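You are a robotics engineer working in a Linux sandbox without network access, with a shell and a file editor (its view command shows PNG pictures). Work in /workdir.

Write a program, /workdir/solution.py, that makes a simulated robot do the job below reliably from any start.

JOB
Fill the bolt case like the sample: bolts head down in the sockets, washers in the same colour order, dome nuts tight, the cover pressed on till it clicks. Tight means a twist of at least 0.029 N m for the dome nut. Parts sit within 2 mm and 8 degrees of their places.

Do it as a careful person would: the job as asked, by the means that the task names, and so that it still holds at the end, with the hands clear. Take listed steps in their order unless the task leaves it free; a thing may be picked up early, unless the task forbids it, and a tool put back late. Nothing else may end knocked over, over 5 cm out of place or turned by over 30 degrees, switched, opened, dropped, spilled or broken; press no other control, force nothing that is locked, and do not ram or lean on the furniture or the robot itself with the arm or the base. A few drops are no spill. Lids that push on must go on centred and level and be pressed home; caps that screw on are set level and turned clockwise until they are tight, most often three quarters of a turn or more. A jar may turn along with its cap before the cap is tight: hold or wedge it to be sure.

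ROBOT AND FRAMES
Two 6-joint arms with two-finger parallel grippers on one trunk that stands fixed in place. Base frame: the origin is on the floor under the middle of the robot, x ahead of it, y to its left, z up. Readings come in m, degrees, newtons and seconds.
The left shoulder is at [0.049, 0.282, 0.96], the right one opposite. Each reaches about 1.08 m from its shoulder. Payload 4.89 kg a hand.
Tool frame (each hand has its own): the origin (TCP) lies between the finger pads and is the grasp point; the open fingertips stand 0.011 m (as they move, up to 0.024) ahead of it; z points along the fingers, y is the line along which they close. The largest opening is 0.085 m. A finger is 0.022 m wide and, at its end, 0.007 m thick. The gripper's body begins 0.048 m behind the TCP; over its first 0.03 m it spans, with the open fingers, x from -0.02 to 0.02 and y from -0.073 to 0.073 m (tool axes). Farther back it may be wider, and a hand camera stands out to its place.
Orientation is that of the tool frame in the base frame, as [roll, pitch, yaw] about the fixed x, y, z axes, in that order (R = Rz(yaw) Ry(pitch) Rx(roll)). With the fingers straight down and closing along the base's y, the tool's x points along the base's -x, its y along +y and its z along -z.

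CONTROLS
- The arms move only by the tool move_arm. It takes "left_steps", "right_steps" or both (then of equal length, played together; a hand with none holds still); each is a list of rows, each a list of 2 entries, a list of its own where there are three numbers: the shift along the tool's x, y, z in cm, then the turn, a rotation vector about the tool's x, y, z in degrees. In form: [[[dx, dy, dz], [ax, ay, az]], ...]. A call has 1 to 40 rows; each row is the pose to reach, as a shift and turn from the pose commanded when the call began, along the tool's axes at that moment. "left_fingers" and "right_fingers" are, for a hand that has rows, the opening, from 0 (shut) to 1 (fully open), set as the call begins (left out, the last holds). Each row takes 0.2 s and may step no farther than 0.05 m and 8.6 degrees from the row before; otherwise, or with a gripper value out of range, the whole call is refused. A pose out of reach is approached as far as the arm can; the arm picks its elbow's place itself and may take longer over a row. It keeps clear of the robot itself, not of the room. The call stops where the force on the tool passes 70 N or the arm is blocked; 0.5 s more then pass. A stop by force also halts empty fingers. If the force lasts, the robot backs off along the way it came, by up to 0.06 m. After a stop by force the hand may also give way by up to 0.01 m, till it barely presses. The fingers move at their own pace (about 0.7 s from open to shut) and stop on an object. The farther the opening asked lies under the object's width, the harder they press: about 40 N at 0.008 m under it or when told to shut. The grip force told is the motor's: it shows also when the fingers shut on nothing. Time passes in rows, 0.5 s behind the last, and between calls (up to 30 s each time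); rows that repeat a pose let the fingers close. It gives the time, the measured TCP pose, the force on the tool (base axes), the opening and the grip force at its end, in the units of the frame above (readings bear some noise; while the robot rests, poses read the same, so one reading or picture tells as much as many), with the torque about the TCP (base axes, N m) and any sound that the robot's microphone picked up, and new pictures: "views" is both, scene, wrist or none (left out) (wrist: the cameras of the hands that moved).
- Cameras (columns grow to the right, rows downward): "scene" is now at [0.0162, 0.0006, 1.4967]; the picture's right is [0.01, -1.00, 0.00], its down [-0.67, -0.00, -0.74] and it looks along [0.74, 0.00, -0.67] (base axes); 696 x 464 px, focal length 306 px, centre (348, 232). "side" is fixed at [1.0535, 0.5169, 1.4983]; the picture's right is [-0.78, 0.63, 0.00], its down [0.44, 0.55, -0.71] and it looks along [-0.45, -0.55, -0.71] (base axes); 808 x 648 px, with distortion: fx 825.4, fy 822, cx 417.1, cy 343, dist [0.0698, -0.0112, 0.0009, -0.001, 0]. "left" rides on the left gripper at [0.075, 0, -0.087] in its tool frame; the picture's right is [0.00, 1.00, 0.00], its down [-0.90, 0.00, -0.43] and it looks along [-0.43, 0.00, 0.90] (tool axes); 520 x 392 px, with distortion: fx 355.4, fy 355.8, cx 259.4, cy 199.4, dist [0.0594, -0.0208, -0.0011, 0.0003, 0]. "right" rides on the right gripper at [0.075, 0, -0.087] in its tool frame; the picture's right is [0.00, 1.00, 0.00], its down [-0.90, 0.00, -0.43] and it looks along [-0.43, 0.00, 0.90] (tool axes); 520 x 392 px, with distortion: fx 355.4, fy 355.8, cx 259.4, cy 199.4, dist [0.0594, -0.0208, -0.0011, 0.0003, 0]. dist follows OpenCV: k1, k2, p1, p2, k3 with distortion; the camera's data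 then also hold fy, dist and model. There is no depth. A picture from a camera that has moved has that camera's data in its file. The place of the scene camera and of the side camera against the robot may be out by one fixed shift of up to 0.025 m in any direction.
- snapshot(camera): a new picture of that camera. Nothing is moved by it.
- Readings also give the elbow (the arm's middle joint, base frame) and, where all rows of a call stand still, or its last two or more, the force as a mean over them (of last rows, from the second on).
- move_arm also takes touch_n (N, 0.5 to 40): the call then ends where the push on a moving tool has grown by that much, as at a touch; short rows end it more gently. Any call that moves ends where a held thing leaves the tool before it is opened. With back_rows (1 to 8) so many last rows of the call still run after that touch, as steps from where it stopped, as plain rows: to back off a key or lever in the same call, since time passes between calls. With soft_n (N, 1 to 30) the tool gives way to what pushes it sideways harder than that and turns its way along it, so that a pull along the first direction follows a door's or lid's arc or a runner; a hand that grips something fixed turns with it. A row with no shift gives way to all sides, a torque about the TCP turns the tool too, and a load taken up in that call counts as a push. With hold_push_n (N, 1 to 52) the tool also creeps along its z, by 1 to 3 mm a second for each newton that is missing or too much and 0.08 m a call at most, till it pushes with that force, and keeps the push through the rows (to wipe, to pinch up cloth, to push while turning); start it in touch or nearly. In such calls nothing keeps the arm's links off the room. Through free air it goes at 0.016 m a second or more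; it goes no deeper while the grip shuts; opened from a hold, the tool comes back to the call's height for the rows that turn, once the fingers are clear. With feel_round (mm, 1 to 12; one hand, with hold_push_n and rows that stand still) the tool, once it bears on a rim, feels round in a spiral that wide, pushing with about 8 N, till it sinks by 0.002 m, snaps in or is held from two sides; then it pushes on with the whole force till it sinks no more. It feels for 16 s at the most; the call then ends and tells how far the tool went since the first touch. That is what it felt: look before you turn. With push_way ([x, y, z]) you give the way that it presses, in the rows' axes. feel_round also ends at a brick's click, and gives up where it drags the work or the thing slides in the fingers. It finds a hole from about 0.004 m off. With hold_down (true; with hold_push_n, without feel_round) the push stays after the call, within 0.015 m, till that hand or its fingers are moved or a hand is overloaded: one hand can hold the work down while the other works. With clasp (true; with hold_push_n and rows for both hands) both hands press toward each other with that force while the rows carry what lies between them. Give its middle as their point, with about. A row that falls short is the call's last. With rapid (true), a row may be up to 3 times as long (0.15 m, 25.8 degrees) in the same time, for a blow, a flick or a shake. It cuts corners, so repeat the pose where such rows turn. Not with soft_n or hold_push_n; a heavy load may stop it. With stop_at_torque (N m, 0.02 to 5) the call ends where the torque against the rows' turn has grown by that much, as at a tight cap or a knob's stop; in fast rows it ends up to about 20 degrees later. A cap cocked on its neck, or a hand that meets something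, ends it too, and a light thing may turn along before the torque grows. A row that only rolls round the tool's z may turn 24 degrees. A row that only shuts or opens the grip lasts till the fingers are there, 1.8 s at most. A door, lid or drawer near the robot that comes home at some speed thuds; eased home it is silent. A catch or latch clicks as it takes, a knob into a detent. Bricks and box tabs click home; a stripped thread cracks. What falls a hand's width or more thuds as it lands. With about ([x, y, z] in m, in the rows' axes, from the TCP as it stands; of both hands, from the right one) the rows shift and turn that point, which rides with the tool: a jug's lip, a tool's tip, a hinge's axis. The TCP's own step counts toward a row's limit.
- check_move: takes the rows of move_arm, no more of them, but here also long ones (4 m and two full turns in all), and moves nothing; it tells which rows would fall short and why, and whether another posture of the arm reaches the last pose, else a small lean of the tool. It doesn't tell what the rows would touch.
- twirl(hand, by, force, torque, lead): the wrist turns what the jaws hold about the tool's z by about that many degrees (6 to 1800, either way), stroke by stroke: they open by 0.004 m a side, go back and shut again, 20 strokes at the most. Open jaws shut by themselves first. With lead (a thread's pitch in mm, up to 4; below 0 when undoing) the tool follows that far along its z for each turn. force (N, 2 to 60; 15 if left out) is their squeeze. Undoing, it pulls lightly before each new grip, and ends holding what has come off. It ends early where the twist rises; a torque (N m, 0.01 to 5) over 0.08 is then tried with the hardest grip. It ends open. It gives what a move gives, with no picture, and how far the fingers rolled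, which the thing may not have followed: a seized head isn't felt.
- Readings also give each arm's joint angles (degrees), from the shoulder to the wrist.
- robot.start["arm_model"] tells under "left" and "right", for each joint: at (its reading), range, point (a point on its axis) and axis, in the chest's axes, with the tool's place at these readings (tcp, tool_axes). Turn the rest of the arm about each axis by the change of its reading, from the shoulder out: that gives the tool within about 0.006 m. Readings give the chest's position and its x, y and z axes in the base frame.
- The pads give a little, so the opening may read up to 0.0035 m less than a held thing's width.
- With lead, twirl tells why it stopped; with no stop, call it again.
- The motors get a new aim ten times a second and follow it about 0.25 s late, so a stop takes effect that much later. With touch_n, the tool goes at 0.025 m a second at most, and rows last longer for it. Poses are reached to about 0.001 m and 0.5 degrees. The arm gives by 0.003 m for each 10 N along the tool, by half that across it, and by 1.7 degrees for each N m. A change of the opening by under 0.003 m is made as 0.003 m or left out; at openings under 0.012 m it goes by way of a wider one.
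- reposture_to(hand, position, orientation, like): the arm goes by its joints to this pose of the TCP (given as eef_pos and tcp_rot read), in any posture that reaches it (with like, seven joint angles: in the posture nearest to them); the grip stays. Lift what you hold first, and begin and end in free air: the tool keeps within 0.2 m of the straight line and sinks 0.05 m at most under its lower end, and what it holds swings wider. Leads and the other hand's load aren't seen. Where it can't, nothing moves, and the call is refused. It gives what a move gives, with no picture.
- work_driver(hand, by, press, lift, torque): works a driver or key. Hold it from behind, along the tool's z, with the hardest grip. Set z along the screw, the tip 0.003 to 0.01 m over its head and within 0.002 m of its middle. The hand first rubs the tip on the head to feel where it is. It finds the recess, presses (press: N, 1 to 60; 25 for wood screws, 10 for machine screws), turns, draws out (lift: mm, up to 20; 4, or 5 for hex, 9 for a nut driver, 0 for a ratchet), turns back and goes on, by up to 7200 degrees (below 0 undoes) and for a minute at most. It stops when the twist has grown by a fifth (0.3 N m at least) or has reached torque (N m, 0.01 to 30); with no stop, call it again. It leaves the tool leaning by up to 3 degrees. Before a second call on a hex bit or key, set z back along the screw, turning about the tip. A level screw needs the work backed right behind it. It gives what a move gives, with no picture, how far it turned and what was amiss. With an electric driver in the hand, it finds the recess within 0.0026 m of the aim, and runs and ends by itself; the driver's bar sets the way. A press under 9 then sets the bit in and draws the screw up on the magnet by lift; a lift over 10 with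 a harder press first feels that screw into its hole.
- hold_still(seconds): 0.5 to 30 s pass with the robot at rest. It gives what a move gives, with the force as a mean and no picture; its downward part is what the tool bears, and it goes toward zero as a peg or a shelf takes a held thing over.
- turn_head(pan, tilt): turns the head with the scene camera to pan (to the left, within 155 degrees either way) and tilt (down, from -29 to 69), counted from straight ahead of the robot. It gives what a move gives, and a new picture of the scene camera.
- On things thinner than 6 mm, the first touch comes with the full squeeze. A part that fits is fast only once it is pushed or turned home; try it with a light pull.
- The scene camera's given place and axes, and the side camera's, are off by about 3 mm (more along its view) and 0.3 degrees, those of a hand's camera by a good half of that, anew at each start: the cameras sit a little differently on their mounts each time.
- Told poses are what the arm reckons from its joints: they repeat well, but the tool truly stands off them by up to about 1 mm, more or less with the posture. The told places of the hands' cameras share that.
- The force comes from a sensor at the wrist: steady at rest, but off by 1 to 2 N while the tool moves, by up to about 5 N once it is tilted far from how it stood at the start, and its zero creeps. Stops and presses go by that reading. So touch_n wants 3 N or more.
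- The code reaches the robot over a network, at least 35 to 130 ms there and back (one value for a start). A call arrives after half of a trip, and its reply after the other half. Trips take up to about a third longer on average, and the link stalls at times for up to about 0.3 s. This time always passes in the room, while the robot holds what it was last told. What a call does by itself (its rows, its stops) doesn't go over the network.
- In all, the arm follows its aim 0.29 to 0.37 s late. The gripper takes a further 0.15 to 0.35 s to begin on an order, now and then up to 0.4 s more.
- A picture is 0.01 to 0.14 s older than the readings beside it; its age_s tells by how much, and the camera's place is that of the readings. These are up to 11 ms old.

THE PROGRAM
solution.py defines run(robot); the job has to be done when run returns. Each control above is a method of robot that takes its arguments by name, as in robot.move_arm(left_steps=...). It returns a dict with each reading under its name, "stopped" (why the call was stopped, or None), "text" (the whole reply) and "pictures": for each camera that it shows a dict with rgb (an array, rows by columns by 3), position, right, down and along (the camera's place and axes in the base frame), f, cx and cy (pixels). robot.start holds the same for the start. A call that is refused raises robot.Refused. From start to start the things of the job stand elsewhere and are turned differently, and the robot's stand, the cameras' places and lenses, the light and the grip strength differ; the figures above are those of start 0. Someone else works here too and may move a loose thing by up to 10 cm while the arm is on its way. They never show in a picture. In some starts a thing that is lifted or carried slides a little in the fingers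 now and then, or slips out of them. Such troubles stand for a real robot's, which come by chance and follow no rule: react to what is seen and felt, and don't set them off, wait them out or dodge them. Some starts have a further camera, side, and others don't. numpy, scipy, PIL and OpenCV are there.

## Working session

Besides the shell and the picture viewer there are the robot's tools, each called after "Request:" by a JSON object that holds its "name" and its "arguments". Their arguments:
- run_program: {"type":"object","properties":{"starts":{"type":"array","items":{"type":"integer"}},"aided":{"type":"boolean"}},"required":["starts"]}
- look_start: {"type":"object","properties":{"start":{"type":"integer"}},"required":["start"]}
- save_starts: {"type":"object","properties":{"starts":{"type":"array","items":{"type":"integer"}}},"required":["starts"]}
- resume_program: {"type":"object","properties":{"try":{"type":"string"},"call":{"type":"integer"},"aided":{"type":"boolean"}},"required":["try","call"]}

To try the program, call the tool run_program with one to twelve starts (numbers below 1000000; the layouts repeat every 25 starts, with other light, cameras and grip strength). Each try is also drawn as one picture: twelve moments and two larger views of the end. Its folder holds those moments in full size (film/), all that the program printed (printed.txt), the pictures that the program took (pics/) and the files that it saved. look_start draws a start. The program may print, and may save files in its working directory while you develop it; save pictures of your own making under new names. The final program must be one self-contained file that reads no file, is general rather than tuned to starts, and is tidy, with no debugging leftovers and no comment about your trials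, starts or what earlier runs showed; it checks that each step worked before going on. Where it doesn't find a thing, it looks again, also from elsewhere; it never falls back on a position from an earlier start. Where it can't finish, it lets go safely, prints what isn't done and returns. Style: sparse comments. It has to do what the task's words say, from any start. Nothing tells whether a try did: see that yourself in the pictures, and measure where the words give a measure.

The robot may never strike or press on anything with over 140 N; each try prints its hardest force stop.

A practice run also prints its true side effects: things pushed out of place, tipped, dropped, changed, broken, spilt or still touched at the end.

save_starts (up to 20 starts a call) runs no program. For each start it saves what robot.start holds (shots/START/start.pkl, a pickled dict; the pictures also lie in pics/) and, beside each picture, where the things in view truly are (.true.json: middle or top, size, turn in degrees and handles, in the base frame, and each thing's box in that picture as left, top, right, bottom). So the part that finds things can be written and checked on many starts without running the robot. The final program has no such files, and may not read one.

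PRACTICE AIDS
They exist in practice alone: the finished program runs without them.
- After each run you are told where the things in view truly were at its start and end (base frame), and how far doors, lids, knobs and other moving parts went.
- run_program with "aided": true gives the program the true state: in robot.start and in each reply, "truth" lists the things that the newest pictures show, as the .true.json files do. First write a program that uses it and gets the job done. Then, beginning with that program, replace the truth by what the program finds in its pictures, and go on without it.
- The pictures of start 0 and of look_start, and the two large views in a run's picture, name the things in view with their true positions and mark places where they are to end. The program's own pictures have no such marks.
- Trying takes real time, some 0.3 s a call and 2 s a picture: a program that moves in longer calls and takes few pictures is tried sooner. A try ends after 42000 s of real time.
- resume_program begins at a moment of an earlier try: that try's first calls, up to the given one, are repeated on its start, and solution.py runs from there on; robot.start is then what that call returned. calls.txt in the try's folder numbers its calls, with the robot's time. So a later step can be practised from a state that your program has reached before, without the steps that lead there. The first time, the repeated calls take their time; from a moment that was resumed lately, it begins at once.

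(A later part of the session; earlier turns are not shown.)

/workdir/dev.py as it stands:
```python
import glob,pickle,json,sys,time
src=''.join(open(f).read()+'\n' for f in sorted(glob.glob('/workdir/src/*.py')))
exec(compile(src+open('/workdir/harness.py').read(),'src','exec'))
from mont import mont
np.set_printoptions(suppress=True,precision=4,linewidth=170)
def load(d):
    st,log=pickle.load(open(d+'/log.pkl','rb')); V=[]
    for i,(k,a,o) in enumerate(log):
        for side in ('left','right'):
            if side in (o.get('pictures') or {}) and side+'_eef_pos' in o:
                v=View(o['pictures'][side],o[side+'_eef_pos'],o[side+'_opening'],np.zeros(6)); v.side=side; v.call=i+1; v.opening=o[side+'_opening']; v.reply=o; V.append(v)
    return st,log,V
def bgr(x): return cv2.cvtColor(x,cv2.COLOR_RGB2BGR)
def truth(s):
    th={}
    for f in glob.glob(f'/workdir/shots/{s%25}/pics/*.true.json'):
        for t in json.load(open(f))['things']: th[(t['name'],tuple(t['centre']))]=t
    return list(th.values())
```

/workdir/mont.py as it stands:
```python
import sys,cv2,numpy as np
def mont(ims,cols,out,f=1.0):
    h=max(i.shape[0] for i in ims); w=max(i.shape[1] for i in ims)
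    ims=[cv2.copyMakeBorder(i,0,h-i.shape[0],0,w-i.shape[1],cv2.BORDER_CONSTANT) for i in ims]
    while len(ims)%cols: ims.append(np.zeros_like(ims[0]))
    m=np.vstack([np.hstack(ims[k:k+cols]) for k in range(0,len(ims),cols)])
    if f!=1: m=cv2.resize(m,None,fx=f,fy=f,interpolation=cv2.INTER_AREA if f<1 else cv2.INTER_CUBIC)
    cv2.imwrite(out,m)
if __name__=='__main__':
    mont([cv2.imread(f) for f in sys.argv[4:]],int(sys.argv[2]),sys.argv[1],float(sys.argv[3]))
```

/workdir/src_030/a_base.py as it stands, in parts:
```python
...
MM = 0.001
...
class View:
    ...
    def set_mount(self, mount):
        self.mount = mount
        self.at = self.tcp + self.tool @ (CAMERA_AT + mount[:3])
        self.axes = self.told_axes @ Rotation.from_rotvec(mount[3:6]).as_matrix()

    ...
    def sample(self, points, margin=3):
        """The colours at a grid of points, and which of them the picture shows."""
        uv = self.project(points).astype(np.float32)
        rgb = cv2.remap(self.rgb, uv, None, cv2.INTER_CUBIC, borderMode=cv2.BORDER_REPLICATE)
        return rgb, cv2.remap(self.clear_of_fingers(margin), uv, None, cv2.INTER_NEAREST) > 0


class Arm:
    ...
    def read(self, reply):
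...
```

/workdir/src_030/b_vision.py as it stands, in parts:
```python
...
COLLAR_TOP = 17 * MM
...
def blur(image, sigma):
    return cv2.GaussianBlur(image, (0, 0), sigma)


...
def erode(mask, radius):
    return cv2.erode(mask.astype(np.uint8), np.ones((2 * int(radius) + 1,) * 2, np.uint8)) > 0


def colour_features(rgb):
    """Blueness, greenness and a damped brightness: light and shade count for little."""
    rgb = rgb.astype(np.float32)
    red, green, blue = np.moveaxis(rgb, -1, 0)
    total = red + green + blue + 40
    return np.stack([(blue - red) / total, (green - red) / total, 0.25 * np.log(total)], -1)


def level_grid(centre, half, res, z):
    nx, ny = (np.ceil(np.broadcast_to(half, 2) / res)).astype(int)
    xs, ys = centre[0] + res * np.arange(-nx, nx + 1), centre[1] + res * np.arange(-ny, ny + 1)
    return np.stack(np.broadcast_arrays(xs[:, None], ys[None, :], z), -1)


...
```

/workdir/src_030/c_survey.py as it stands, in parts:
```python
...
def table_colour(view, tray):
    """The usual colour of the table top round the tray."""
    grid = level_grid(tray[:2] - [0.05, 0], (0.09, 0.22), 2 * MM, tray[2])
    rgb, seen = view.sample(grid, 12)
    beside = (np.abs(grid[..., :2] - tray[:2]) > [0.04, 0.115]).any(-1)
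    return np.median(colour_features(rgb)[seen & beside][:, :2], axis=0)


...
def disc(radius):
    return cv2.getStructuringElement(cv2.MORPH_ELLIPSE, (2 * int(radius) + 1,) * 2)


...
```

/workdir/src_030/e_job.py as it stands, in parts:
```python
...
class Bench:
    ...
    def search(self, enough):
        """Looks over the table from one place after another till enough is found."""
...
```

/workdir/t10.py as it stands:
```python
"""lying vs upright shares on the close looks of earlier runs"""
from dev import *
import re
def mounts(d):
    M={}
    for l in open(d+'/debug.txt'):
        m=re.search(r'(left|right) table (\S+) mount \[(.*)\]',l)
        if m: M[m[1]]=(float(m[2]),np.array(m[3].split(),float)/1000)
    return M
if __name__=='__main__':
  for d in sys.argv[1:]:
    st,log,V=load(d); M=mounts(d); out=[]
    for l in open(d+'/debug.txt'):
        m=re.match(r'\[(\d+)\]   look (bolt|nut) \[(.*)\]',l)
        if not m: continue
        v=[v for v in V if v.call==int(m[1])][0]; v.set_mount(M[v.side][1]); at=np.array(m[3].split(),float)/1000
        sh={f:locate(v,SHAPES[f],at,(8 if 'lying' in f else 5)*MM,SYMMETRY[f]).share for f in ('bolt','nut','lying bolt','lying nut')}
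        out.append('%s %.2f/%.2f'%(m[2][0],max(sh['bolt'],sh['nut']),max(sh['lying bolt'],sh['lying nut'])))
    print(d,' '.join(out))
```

View /workdir/v/a.png

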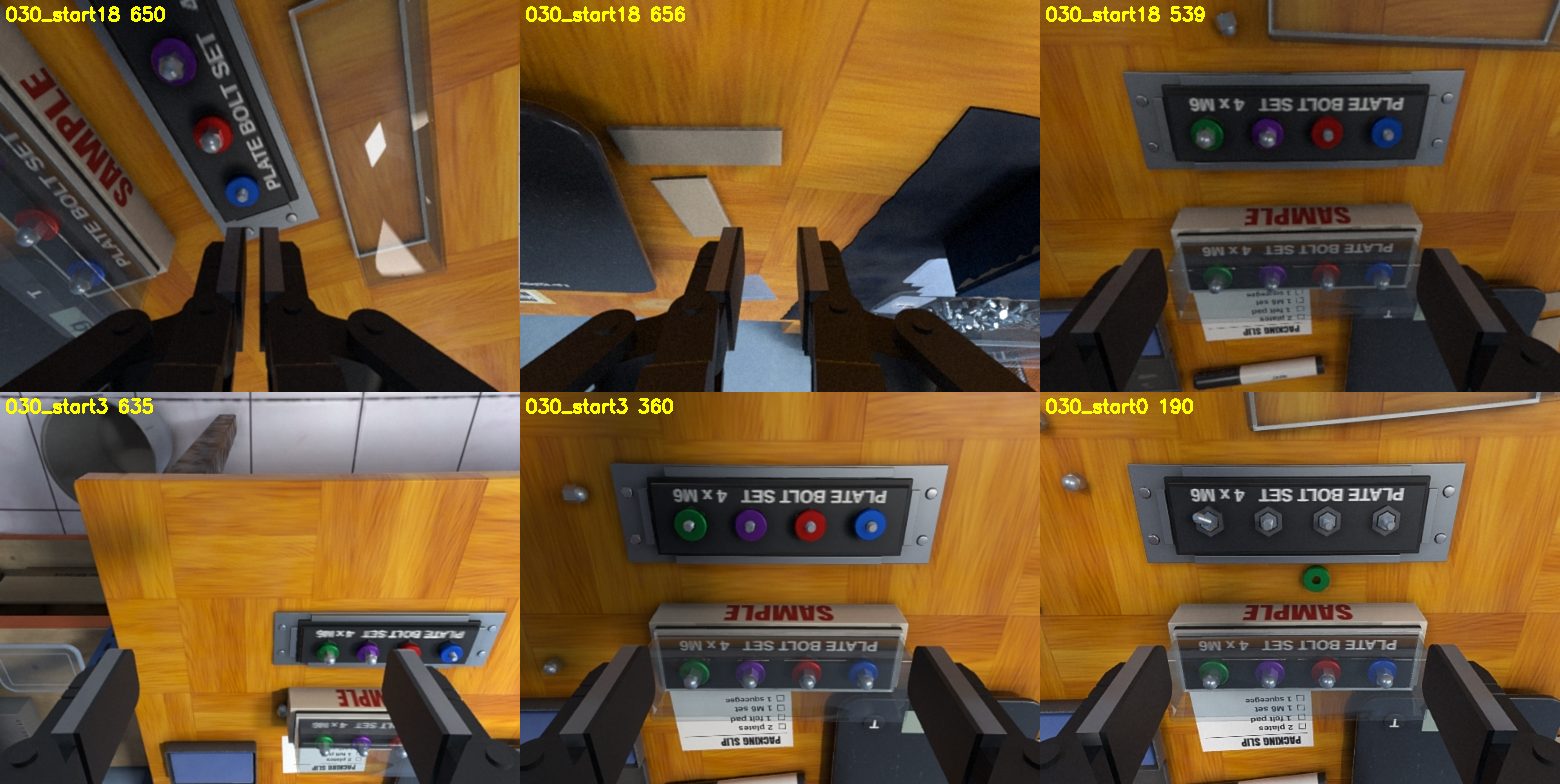

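```bash
cd /workdir; cat > t15.py <<'E'
"""collects before/after pairs of the case"""
from dev import *
from t10 import mounts
import re,os
P=pickle.load(open('pairs.pkl','rb')) if os.path.exists('pairs.pkl') else {}
for d in sys.argv[1:]:
    st,log,V=load(d); M=mounts(d); txt=open(d+'/debug.txt').read()
    tray=np.array(re.search(r'tray\n\[(.*)\]',txt)[1].split(),float)
    for l in txt.split('\n'):
        m=re.match(r'\[(\d+)\] == (\w+)',l)
        if m: c0,kind=int(m[1]),m[2]
        m=re.match(r'\[(\d+)\] +stray areas',l)
        if m:
            b=[v for v in V if v.call>c0][0]; a=[v for v in V if v.call==int(m[1])][0]
            for v in (a,b): v.set_mount(M[v.side][1])
            g=level_grid(tray,(0.058,0.132),0.7*MM,M[a.side][0]+COLLAR_TOP)
            P[d[5:],a.call]=(kind,b.sample(g)[0],a.sample(g)[0],a.sample(g,10)[1],table_colour([v for v in V if v.side==a.side][2],tray),np.linalg.norm(a.at-b.at))
    del log,V
pickle.dump(P,open('pairs.pkl','wb')); print(len(P))
E
python t15.py runs/030_start*; cat > t16.py <<'E'
from dev import *
P=pickle.load(open('pairs.pkl','rb')); ims=[]
for key,(kind,old,new,seen,wood,dd) in P.items():
    fo,fn=blur(colour_features(old),1),blur(colour_features(new),1); fn=fn-np.median((fn-fo)[seen],axis=0)
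    odd=np.linalg.norm(colour_features(new)[...,:2]-wood,axis=-1)>0.2; out=[]
    for r,th in ((0,.08),(1,.05),(1,.07),(2,.04)):
        ch=np.linalg.norm(fn-np.clip(fn,cv2.erode(fo,disc(r)),cv2.dilate(fo,disc(r))),axis=-1)
        fresh=cv2.morphologyEx(((ch>th)&seen&odd).astype(np.uint8),cv2.MORPH_OPEN,np.ones((2,2),np.uint8))
        lab=cv2.connectedComponents(cv2.dilate(fresh,disc(2.9)))[1]*fresh
        out.append(int(np.bincount(lab.ravel(),minlength=2)[1:].max()*.49))
        if (r,th)==(1,.05): F=fresh
    if out[0]>8:
        print(key,kind,out,'%.1f'%(dd*1000))
    if out[0]>19:
        im=np.clip(bgr(new)*1.4,0,255).astype(np.uint8); im[(cv2.dilate(F,disc(1))-F)>0]=(255,0,255); cv2.putText(im,'%s %d'%key,(3,12),0,.4,(255,255,255)); ims.append(im)
mont(ims,4,'v/a.png',1)
E
python t16.py
```

```text
29
('030_start0', 45) bolt [124, 144, 122, 150] 1.4
('030_start0', 81) bolt [26, 0, 0, 0] 0.8
('030_start0', 190) washer [317, 314, 314, 314] 1.6
('030_start0', 279) washer [362, 376, 365, 374] 1.0
('030_start0', 313) nut [10, 21, 3, 22] 1.3
('030_start18', 43) bolt [151, 145, 138, 141] 1.0
('030_start18', 79) bolt [124, 124, 124, 124] 1.2
('030_start18', 130) bolt [106, 119, 81, 103] 1.0
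('030_start18', 278) washer [433, 455, 433, 458] 0.7
('030_start18', 322) washer [410, 413, 387, 411] 2.3
('030_start18', 374) washer [92, 92, 92, 92] 0.7
('030_start18', 539) nut [29, 28, 28, 28] 0.9
('030_start18', 546) nut [29, 29, 29, 29] 1.0
('030_start18', 654) nut [109, 109, 109, 109] 1.8
('030_start3', 42) bolt [87, 87, 87, 87] 0.8
('030_start3', 78) bolt [119, 132, 84, 121] 1.4
('030_start3', 160) bolt [104, 104, 84, 91] 1.1
('030_start3', 248) washer [78, 78, 78, 78] 0.7
('030_start3', 329) washer [375, 387, 370, 389] 1.8
('030_start3', 360) nut [135, 135, 135, 135] 0.7
('030_start3', 369) nut [136, 136, 136, 136] 1.2
('030_start3', 442) nut [63, 30, 19, 2] 1.3
('030_start3', 449) nut [60, 29, 11, 0] 1.3
('030_start3', 556) nut [101, 95, 67, 87] 1.7
```

View /workdir/v/a.png

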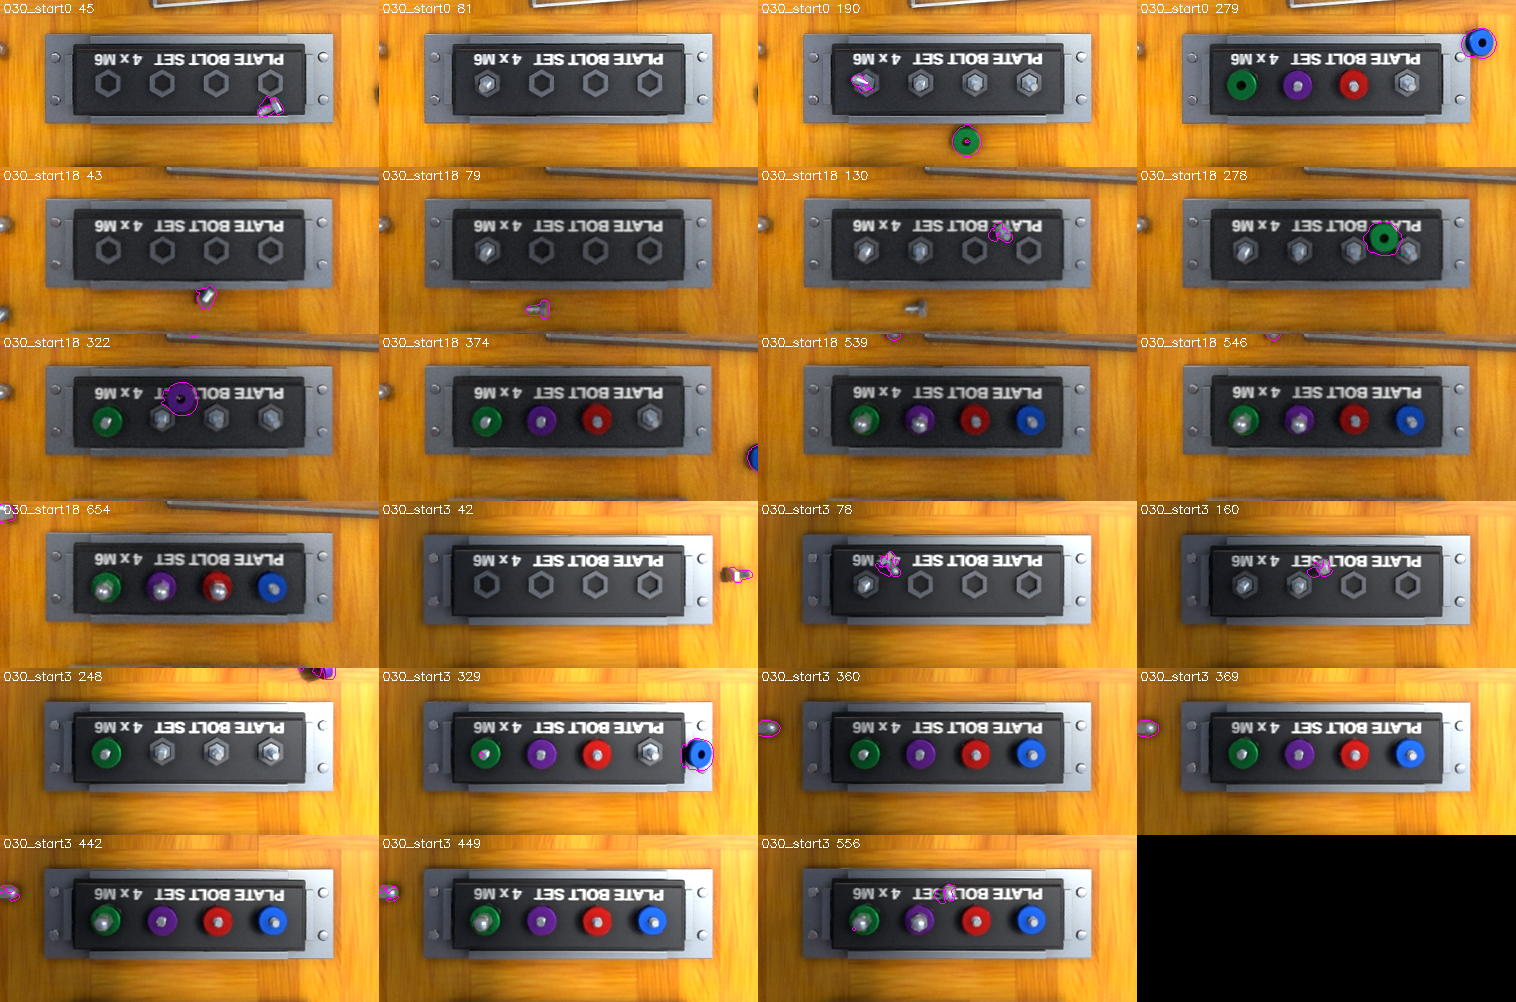

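```bash
cd /workdir && wc -l src/*.py && cat mk.sh && cat src/a_base.py
```

```text
  264 src/a_base.py
  183 src/b_vision.py
  315 src/c_survey.py
  141 src/d_plan.py
  198 src/e_job.py
  477 src/f_work.py
 1578 total
# dev build; "mk.sh final" builds the tidy file; "mk.sh exp FILE" adds an experiment that starts from state.py
if [ "$1" = final ]; then cat src/*.py | grep -v '# DEV$' | sed 's/  # FINAL$//' > solution.py
elif [ "$1" = exp ]; then (cat src/*.py | grep -v '# FINAL$'; cat state.py $2 harness.py) > solution.py
elif [ "$1" = with ]; then (cat src/*.py | grep -v '# FINAL$'; cat $2 harness.py) > solution.py
else (cat src/*.py | grep -v '# FINAL$'; cat harness.py) > solution.py; fi
python -m pyflakes solution.py 2>/dev/null; python -m py_compile solution.py
"""Fills the bolt case like the sample: bolts, washers, dome nuts, cover."""
import itertools
from contextlib import suppress
from dataclasses import dataclass, replace
from functools import cache, partial

import cv2
import numpy as np
from scipy.ndimage import gaussian_filter1d
from scipy.spatial.transform import Rotation

MM = 0.001
UP = np.array([0.0, 0.0, 1.0])

# The robot
CAMERA_AT = np.array([0.075, 0.0, -0.087])
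CAMERA_AXES = Rotation.from_euler("xyz", [-25.5, 0, 90], degrees=True).as_matrix()
FULL_OPENING, PAD_HALF = 0.085, 11 * MM
TOOL_LENGTH, WRIST_SIDE, WRIST_AHEAD = 0.2423, 0.1337, 0.1
STRETCH_LIMIT = 0.809
GIVE_PER_NEWTON = 0.5 * MM


class Trouble(Exception):
    """The job can't go on."""


class Mishap(Trouble):
    """A step went wrong, but may be tried again."""


def turn(axis, degrees):
    return Rotation.from_euler(axis, degrees, degrees=True).as_matrix()


def tool_axes(yaw, lean=0.0):
    """Fingers down; a positive lean points them away from the camera's side."""
    return turn("z", yaw) @ turn("y", -lean) @ np.diag([-1.0, 1.0, -1.0])


def wrap(angle, period):
    return (angle + period / 2) % period - period / 2


def rotvec(matrix):
    return Rotation.from_matrix(matrix).as_rotvec(degrees=True)


def rotmat(vector):
    return Rotation.from_rotvec(vector, degrees=True).as_matrix()


def yaw_of(axes):
    return np.degrees(np.arctan2(-axes[0, 1], axes[1, 1]))


def between(start, end, step):
    """Evenly spaced poses up to end; the yaw never passes behind the wrist."""
    (p0, a0), (p1, a1) = start, end
    yaw0, yaw1 = yaw_of(a0), yaw_of(a1)
    tilt = rotvec(turn("z", -yaw1) @ a1 @ a0.T @ turn("z", yaw0))
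    angle = np.hypot(yaw1 - yaw0, np.linalg.norm(tilt))
    count = int(np.ceil(max(1, np.linalg.norm(p1 - p0) / step, angle / 7.5)))
    return [(p0 + (p1 - p0) * t, turn("z", yaw0 + (yaw1 - yaw0) * t) @ rotmat(tilt * t) @ turn("z", -yaw0) @ a0)
            for t in np.arange(1, count + 1) / count]


def tip_depth(opening):
    """How far the fingertips stand ahead of the TCP."""
    return np.sqrt(0.0575**2 - (opening / 2 - 0.0055) ** 2) - 0.0329


def rectangle(x0, x1, y0, y1, z):
    return np.array([[x0, y0, z], [x1, y0, z], [x1, y1, z], [x0, y1, z]])


def finger_sections(opening):
    """Cross-sections of each finger in the tool frame, from the tip back to the gripper's body."""
    tip, gap = tip_depth(opening), opening / 2
    sections = [(0, 11, gap, gap + 7.5 * MM), (15, 11, gap, gap + 13 * MM), (37, 14, gap, gap + 21 * MM),
                (50, 20, gap, gap + 33 * MM), (88, 20, 0, 0.07)]
    return [[rectangle(-x * MM, x * MM, sign * y0, sign * y1, tip - h * MM) for h, x, y0, y1 in sections]
            for sign in (-1, 1)]


class View:
    """A hand camera's picture, with the means to map between it and the room."""

    def __init__(self, picture, tcp, opening, mount):
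        u, _, vt = np.linalg.svd(np.array([picture["right"], picture["down"], picture["along"]]).T)
        self.told_axes = u @ vt
        self.tool = self.told_axes @ CAMERA_AXES.T
        self.tcp, self.opening = np.array(tcp), opening
        self.rgb = np.asarray(picture["rgb"])
        self.focal = np.array([picture["f"], picture.get("fy", picture["f"])])
        self.centre = np.array([picture["cx"], picture["cy"]])
        self.dist = np.array(picture.get("dist", np.zeros(5)), float)
        self.set_mount(mount)

    def set_mount(self, mount):
        self.mount = mount
        self.at = self.tcp + self.tool @ (CAMERA_AT + mount[:3])
        self.axes = self.told_axes @ Rotation.from_rotvec(mount[3:6]).as_matrix()

    def project(self, points):
        q = (points - self.at) @ self.axes
        depth = np.maximum(q[..., 2], MM)
        x, y = q[..., 0] / depth, q[..., 1] / depth
        k1, k2, p1, p2, k3 = self.dist
        r = np.minimum(x * x + y * y, 1.5)
        gain = 1 + r * (k1 + r * (k2 + r * k3))
        u = x * gain + 2 * p1 * x * y + p2 * (r + 2 * x * x)
        v = y * gain + p1 * (r + 2 * y * y) + 2 * p2 * x * y
        return np.stack([u, v], -1) * self.focal + self.centre

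    def cast(self, points, z):
        """Where the lines of sight through the points meet the level z."""
        ray = points - self.at
        return self.at[:2] + ray[..., :2] * ((z - self.at[2]) / ray[..., 2:])

    def clear_of_fingers(self, margin):
        hidden = np.zeros(self.rgb.shape[:2], np.uint8)
        for sections in finger_sections(self.opening):
            for pair in zip(sections[:3], sections[1:4]):
                uv = self.project(self.tcp + np.vstack(pair) @ self.tool.T)
                cv2.fillConvexPoly(hidden, cv2.convexHull(np.round(uv).astype(np.int32)), 1)
        return 1 - cv2.dilate(hidden, np.ones((2 * margin + 1,) * 2, np.uint8))

    def sample(self, points, margin=3):
        """The colours at a grid of points, and which of them the picture shows."""
        uv = self.project(points).astype(np.float32)
        rgb = cv2.remap(self.rgb, uv, None, cv2.INTER_CUBIC, borderMode=cv2.BORDER_REPLICATE)
        return rgb, cv2.remap(self.clear_of_fingers(margin), uv, None, cv2.INTER_NEAREST) > 0


class Arm:
    def __init__(self, robot, side):
        self.robot, self.side = robot, side
        self.sign = 1 if side == "left" else -1
        start = robot.start
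        self.base = np.array(start["chest position"]) + start["arm_model"][side]["point"][0]
        self.mount, self.wood, self.table, self.sounds = np.zeros(6), None, None, []
        self.read(start)
        self.aim, self.aim_axes = self.tcp, self.axes

    def read(self, reply):
        self.reply = reply
        self.tcp = np.array(reply[self.side + "_eef_pos"], float)
        self.axes = turn("xyz", reply[self.side + "_tcp_rot"])
        self.opening, self.squeeze = reply[self.side + "_opening"], reply[self.side + "_finger_force"]
        self.stopped = reply.get("stopped")
        self.sounds += [str(reply["heard"])] if reply.get("heard") else []
        self.force = np.array(reply[self.side + "_wrist_force"], float)  # DEV

    def posture(self, tcp, axes):
        """The distance from shoulder to wrist, and the arm's heading, for a pose."""
        wrist = tcp - TOOL_LENGTH * axes[:, 2] - self.base
        heading = np.arctan2(wrist[1], wrist[0]) + self.sign * np.arcsin(WRIST_SIDE / np.hypot(*wrist[:2]))
        side = np.array([-np.sin(heading), np.cos(heading), 0.0])
        ahead = np.cross(axes[:, 2], side)
        wrist = wrist - WRIST_AHEAD * ahead / np.linalg.norm(ahead)
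        return np.linalg.norm(wrist - side * (wrist @ side)), np.degrees(heading)

    def reaches(self, tcp, axes):
        return self.posture(tcp, axes)[0] <= STRETCH_LIMIT

    def stay(self):
        return self.aim, self.aim_axes

    def follow(self, poses, opening=None, loaded=False, **options):
        """Plays the poses as rows and keeps track of the commanded pose; a loaded arm stands off it."""
        rows = [[(self.aim_axes.T @ (p - self.aim) * 100).tolist(), rotvec(self.aim_axes.T @ axes).tolist()]
                for p, axes in poses]
        options[self.side + "_steps"] = rows
        if opening is not None:
            options[self.side + "_fingers"] = float(np.clip(opening / FULL_OPENING, 0, 1))
        self.read(self.robot.move_arm(**options))
        aim, axes = poses[-1]
        miss, twist = self.tcp - aim, rotvec(self.axes @ axes.T)
        arrived = not self.stopped and np.linalg.norm(miss) < 2 * MM and np.linalg.norm(twist) < 1
        share = 0.0 if loaded and not self.stopped else 0.3 if arrived else 1.0
        self.aim, self.aim_axes = aim + share * miss, rotmat(share * twist) @ axes
        if "out of reach" in self.reply["text"]:
            self.aim, self.aim_axes = self.tcp, self.axes
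            raise Mishap(f"the {self.side} arm fell short of a pose")

    def move(self, tcp, axes=None, opening=None, step=0.03, rest=0, **options):
        end = (np.array(tcp, float), self.aim_axes if axes is None else axes)
        self.follow(between(self.stay(), end, step) + [end] * rest, opening, **options)

    def set_fingers(self, opening, **options):
        self.follow([self.stay()] * 5, opening, **options)

    def release(self, opening, **options):
        """Opens the fingers; freed of its load, the tool shows where it is commanded to be."""
        self.set_fingers(opening, **options)
        self.aim, self.aim_axes = self.tcp, self.axes

    def settle(self, tcp, axes):
        """The joints stick a little: comes down to the pose anew till the fingertips are truly there."""
        for _ in range(4):
            self.move(tcp, axes, step=0.012, rest=1)
            if np.linalg.norm((self.tcp - tcp + 0.02 * (self.axes - axes)[:, 2])[:2]) < 0.35 * MM:
                return
            self.move(tcp + UP * 6 * MM, axes)
        self.move(tcp, axes, rest=1)

    def touch_down(self, depth):
        """Sinks slowly; tells whether something was met."""
        self.move(self.aim - UP * depth, step=max(1 * MM, depth / 38), touch_n=3.5)
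        return bool(self.stopped)

    def bear_down(self, force, rows=5):
        """Pushes straight down; the commanded pose then lies under the tool by the arm's give."""
        self.follow([self.stay()] * rows, hold_push_n=force, push_way=(self.aim_axes.T @ -UP).tolist())
        dbg("   press", force, self.tcp * 1000, self.force, self.stopped)  # DEV
        self.aim = self.tcp - UP * force * GIVE_PER_NEWTON

    def within_reach(self, tcp, axes):
        """The pose, leaned outward about the fingertips as far as is needed to reach it."""
        tips = tcp + axes[:, 2] * 0.02
        across = np.cross(tips - self.base, UP)
        for lean in range(0, 40, 2):
            leaned = rotmat(lean * across / np.linalg.norm(across)) @ axes
            if self.reaches(tips - leaned[:, 2] * 0.02, leaned):
                return tips - leaned[:, 2] * 0.02, leaned
        raise Mishap(f"the {self.side} arm can't reach {np.round(tcp, 2)}")

    def drawn_in(self, tcp, axes):
        """The pose, shifted toward the shoulder as far as is needed to reach it."""
        inward = (self.base - tcp) * [1, 1, 0]
        shifted = (tcp + inward * share for share in np.arange(0, 0.4, 0.004))
        return next((p for p in shifted if self.reaches(p, axes)), tcp), axes

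    def travel(self, tcp, axes, height, opening=None, **options):
        """Up to the height, across, and down to the pose."""
        start, end = self.stay(), (np.array(tcp, float), axes)
        corners = [self.within_reach(p + UP * max(height - p[2], 0), a) for p, a in (start, end)]
        poses = []
        for a, b in itertools.pairwise([start, *corners, end]):
            if np.linalg.norm(a[0] - b[0]) > MM or np.linalg.norm(rotvec(a[1] @ b[1].T)) > 0.5:
                path = between(a, b, 0.035)
                if a is corners[0] and not all(self.reaches(*pose) for pose in path):
                    path = [self.drawn_in(*pose) for pose in between(a, b, 0.015)]
                poses += path + [b]
        poses += [end]
        while True:
            near = itertools.takewhile(lambda p: np.linalg.norm(rotvec(p[1] @ self.aim_axes.T)) < 160, poses[:40])
            count = len(list(near))
            if count == len(poses):
                self.follow(poses, opening, **options)
            else:
                self.follow(poses[:count], opening)
            poses = poses[count:]
            if self.stopped:
                raise Mishap(f"the {self.side} arm {self.stopped}")
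            if not poses:
                return

    def on_table(self, at):
        return np.array([at[0], at[1], self.table])

    def view(self):
        return View(self.reply["pictures"][self.side], self.tcp, self.opening, self.mount)
```

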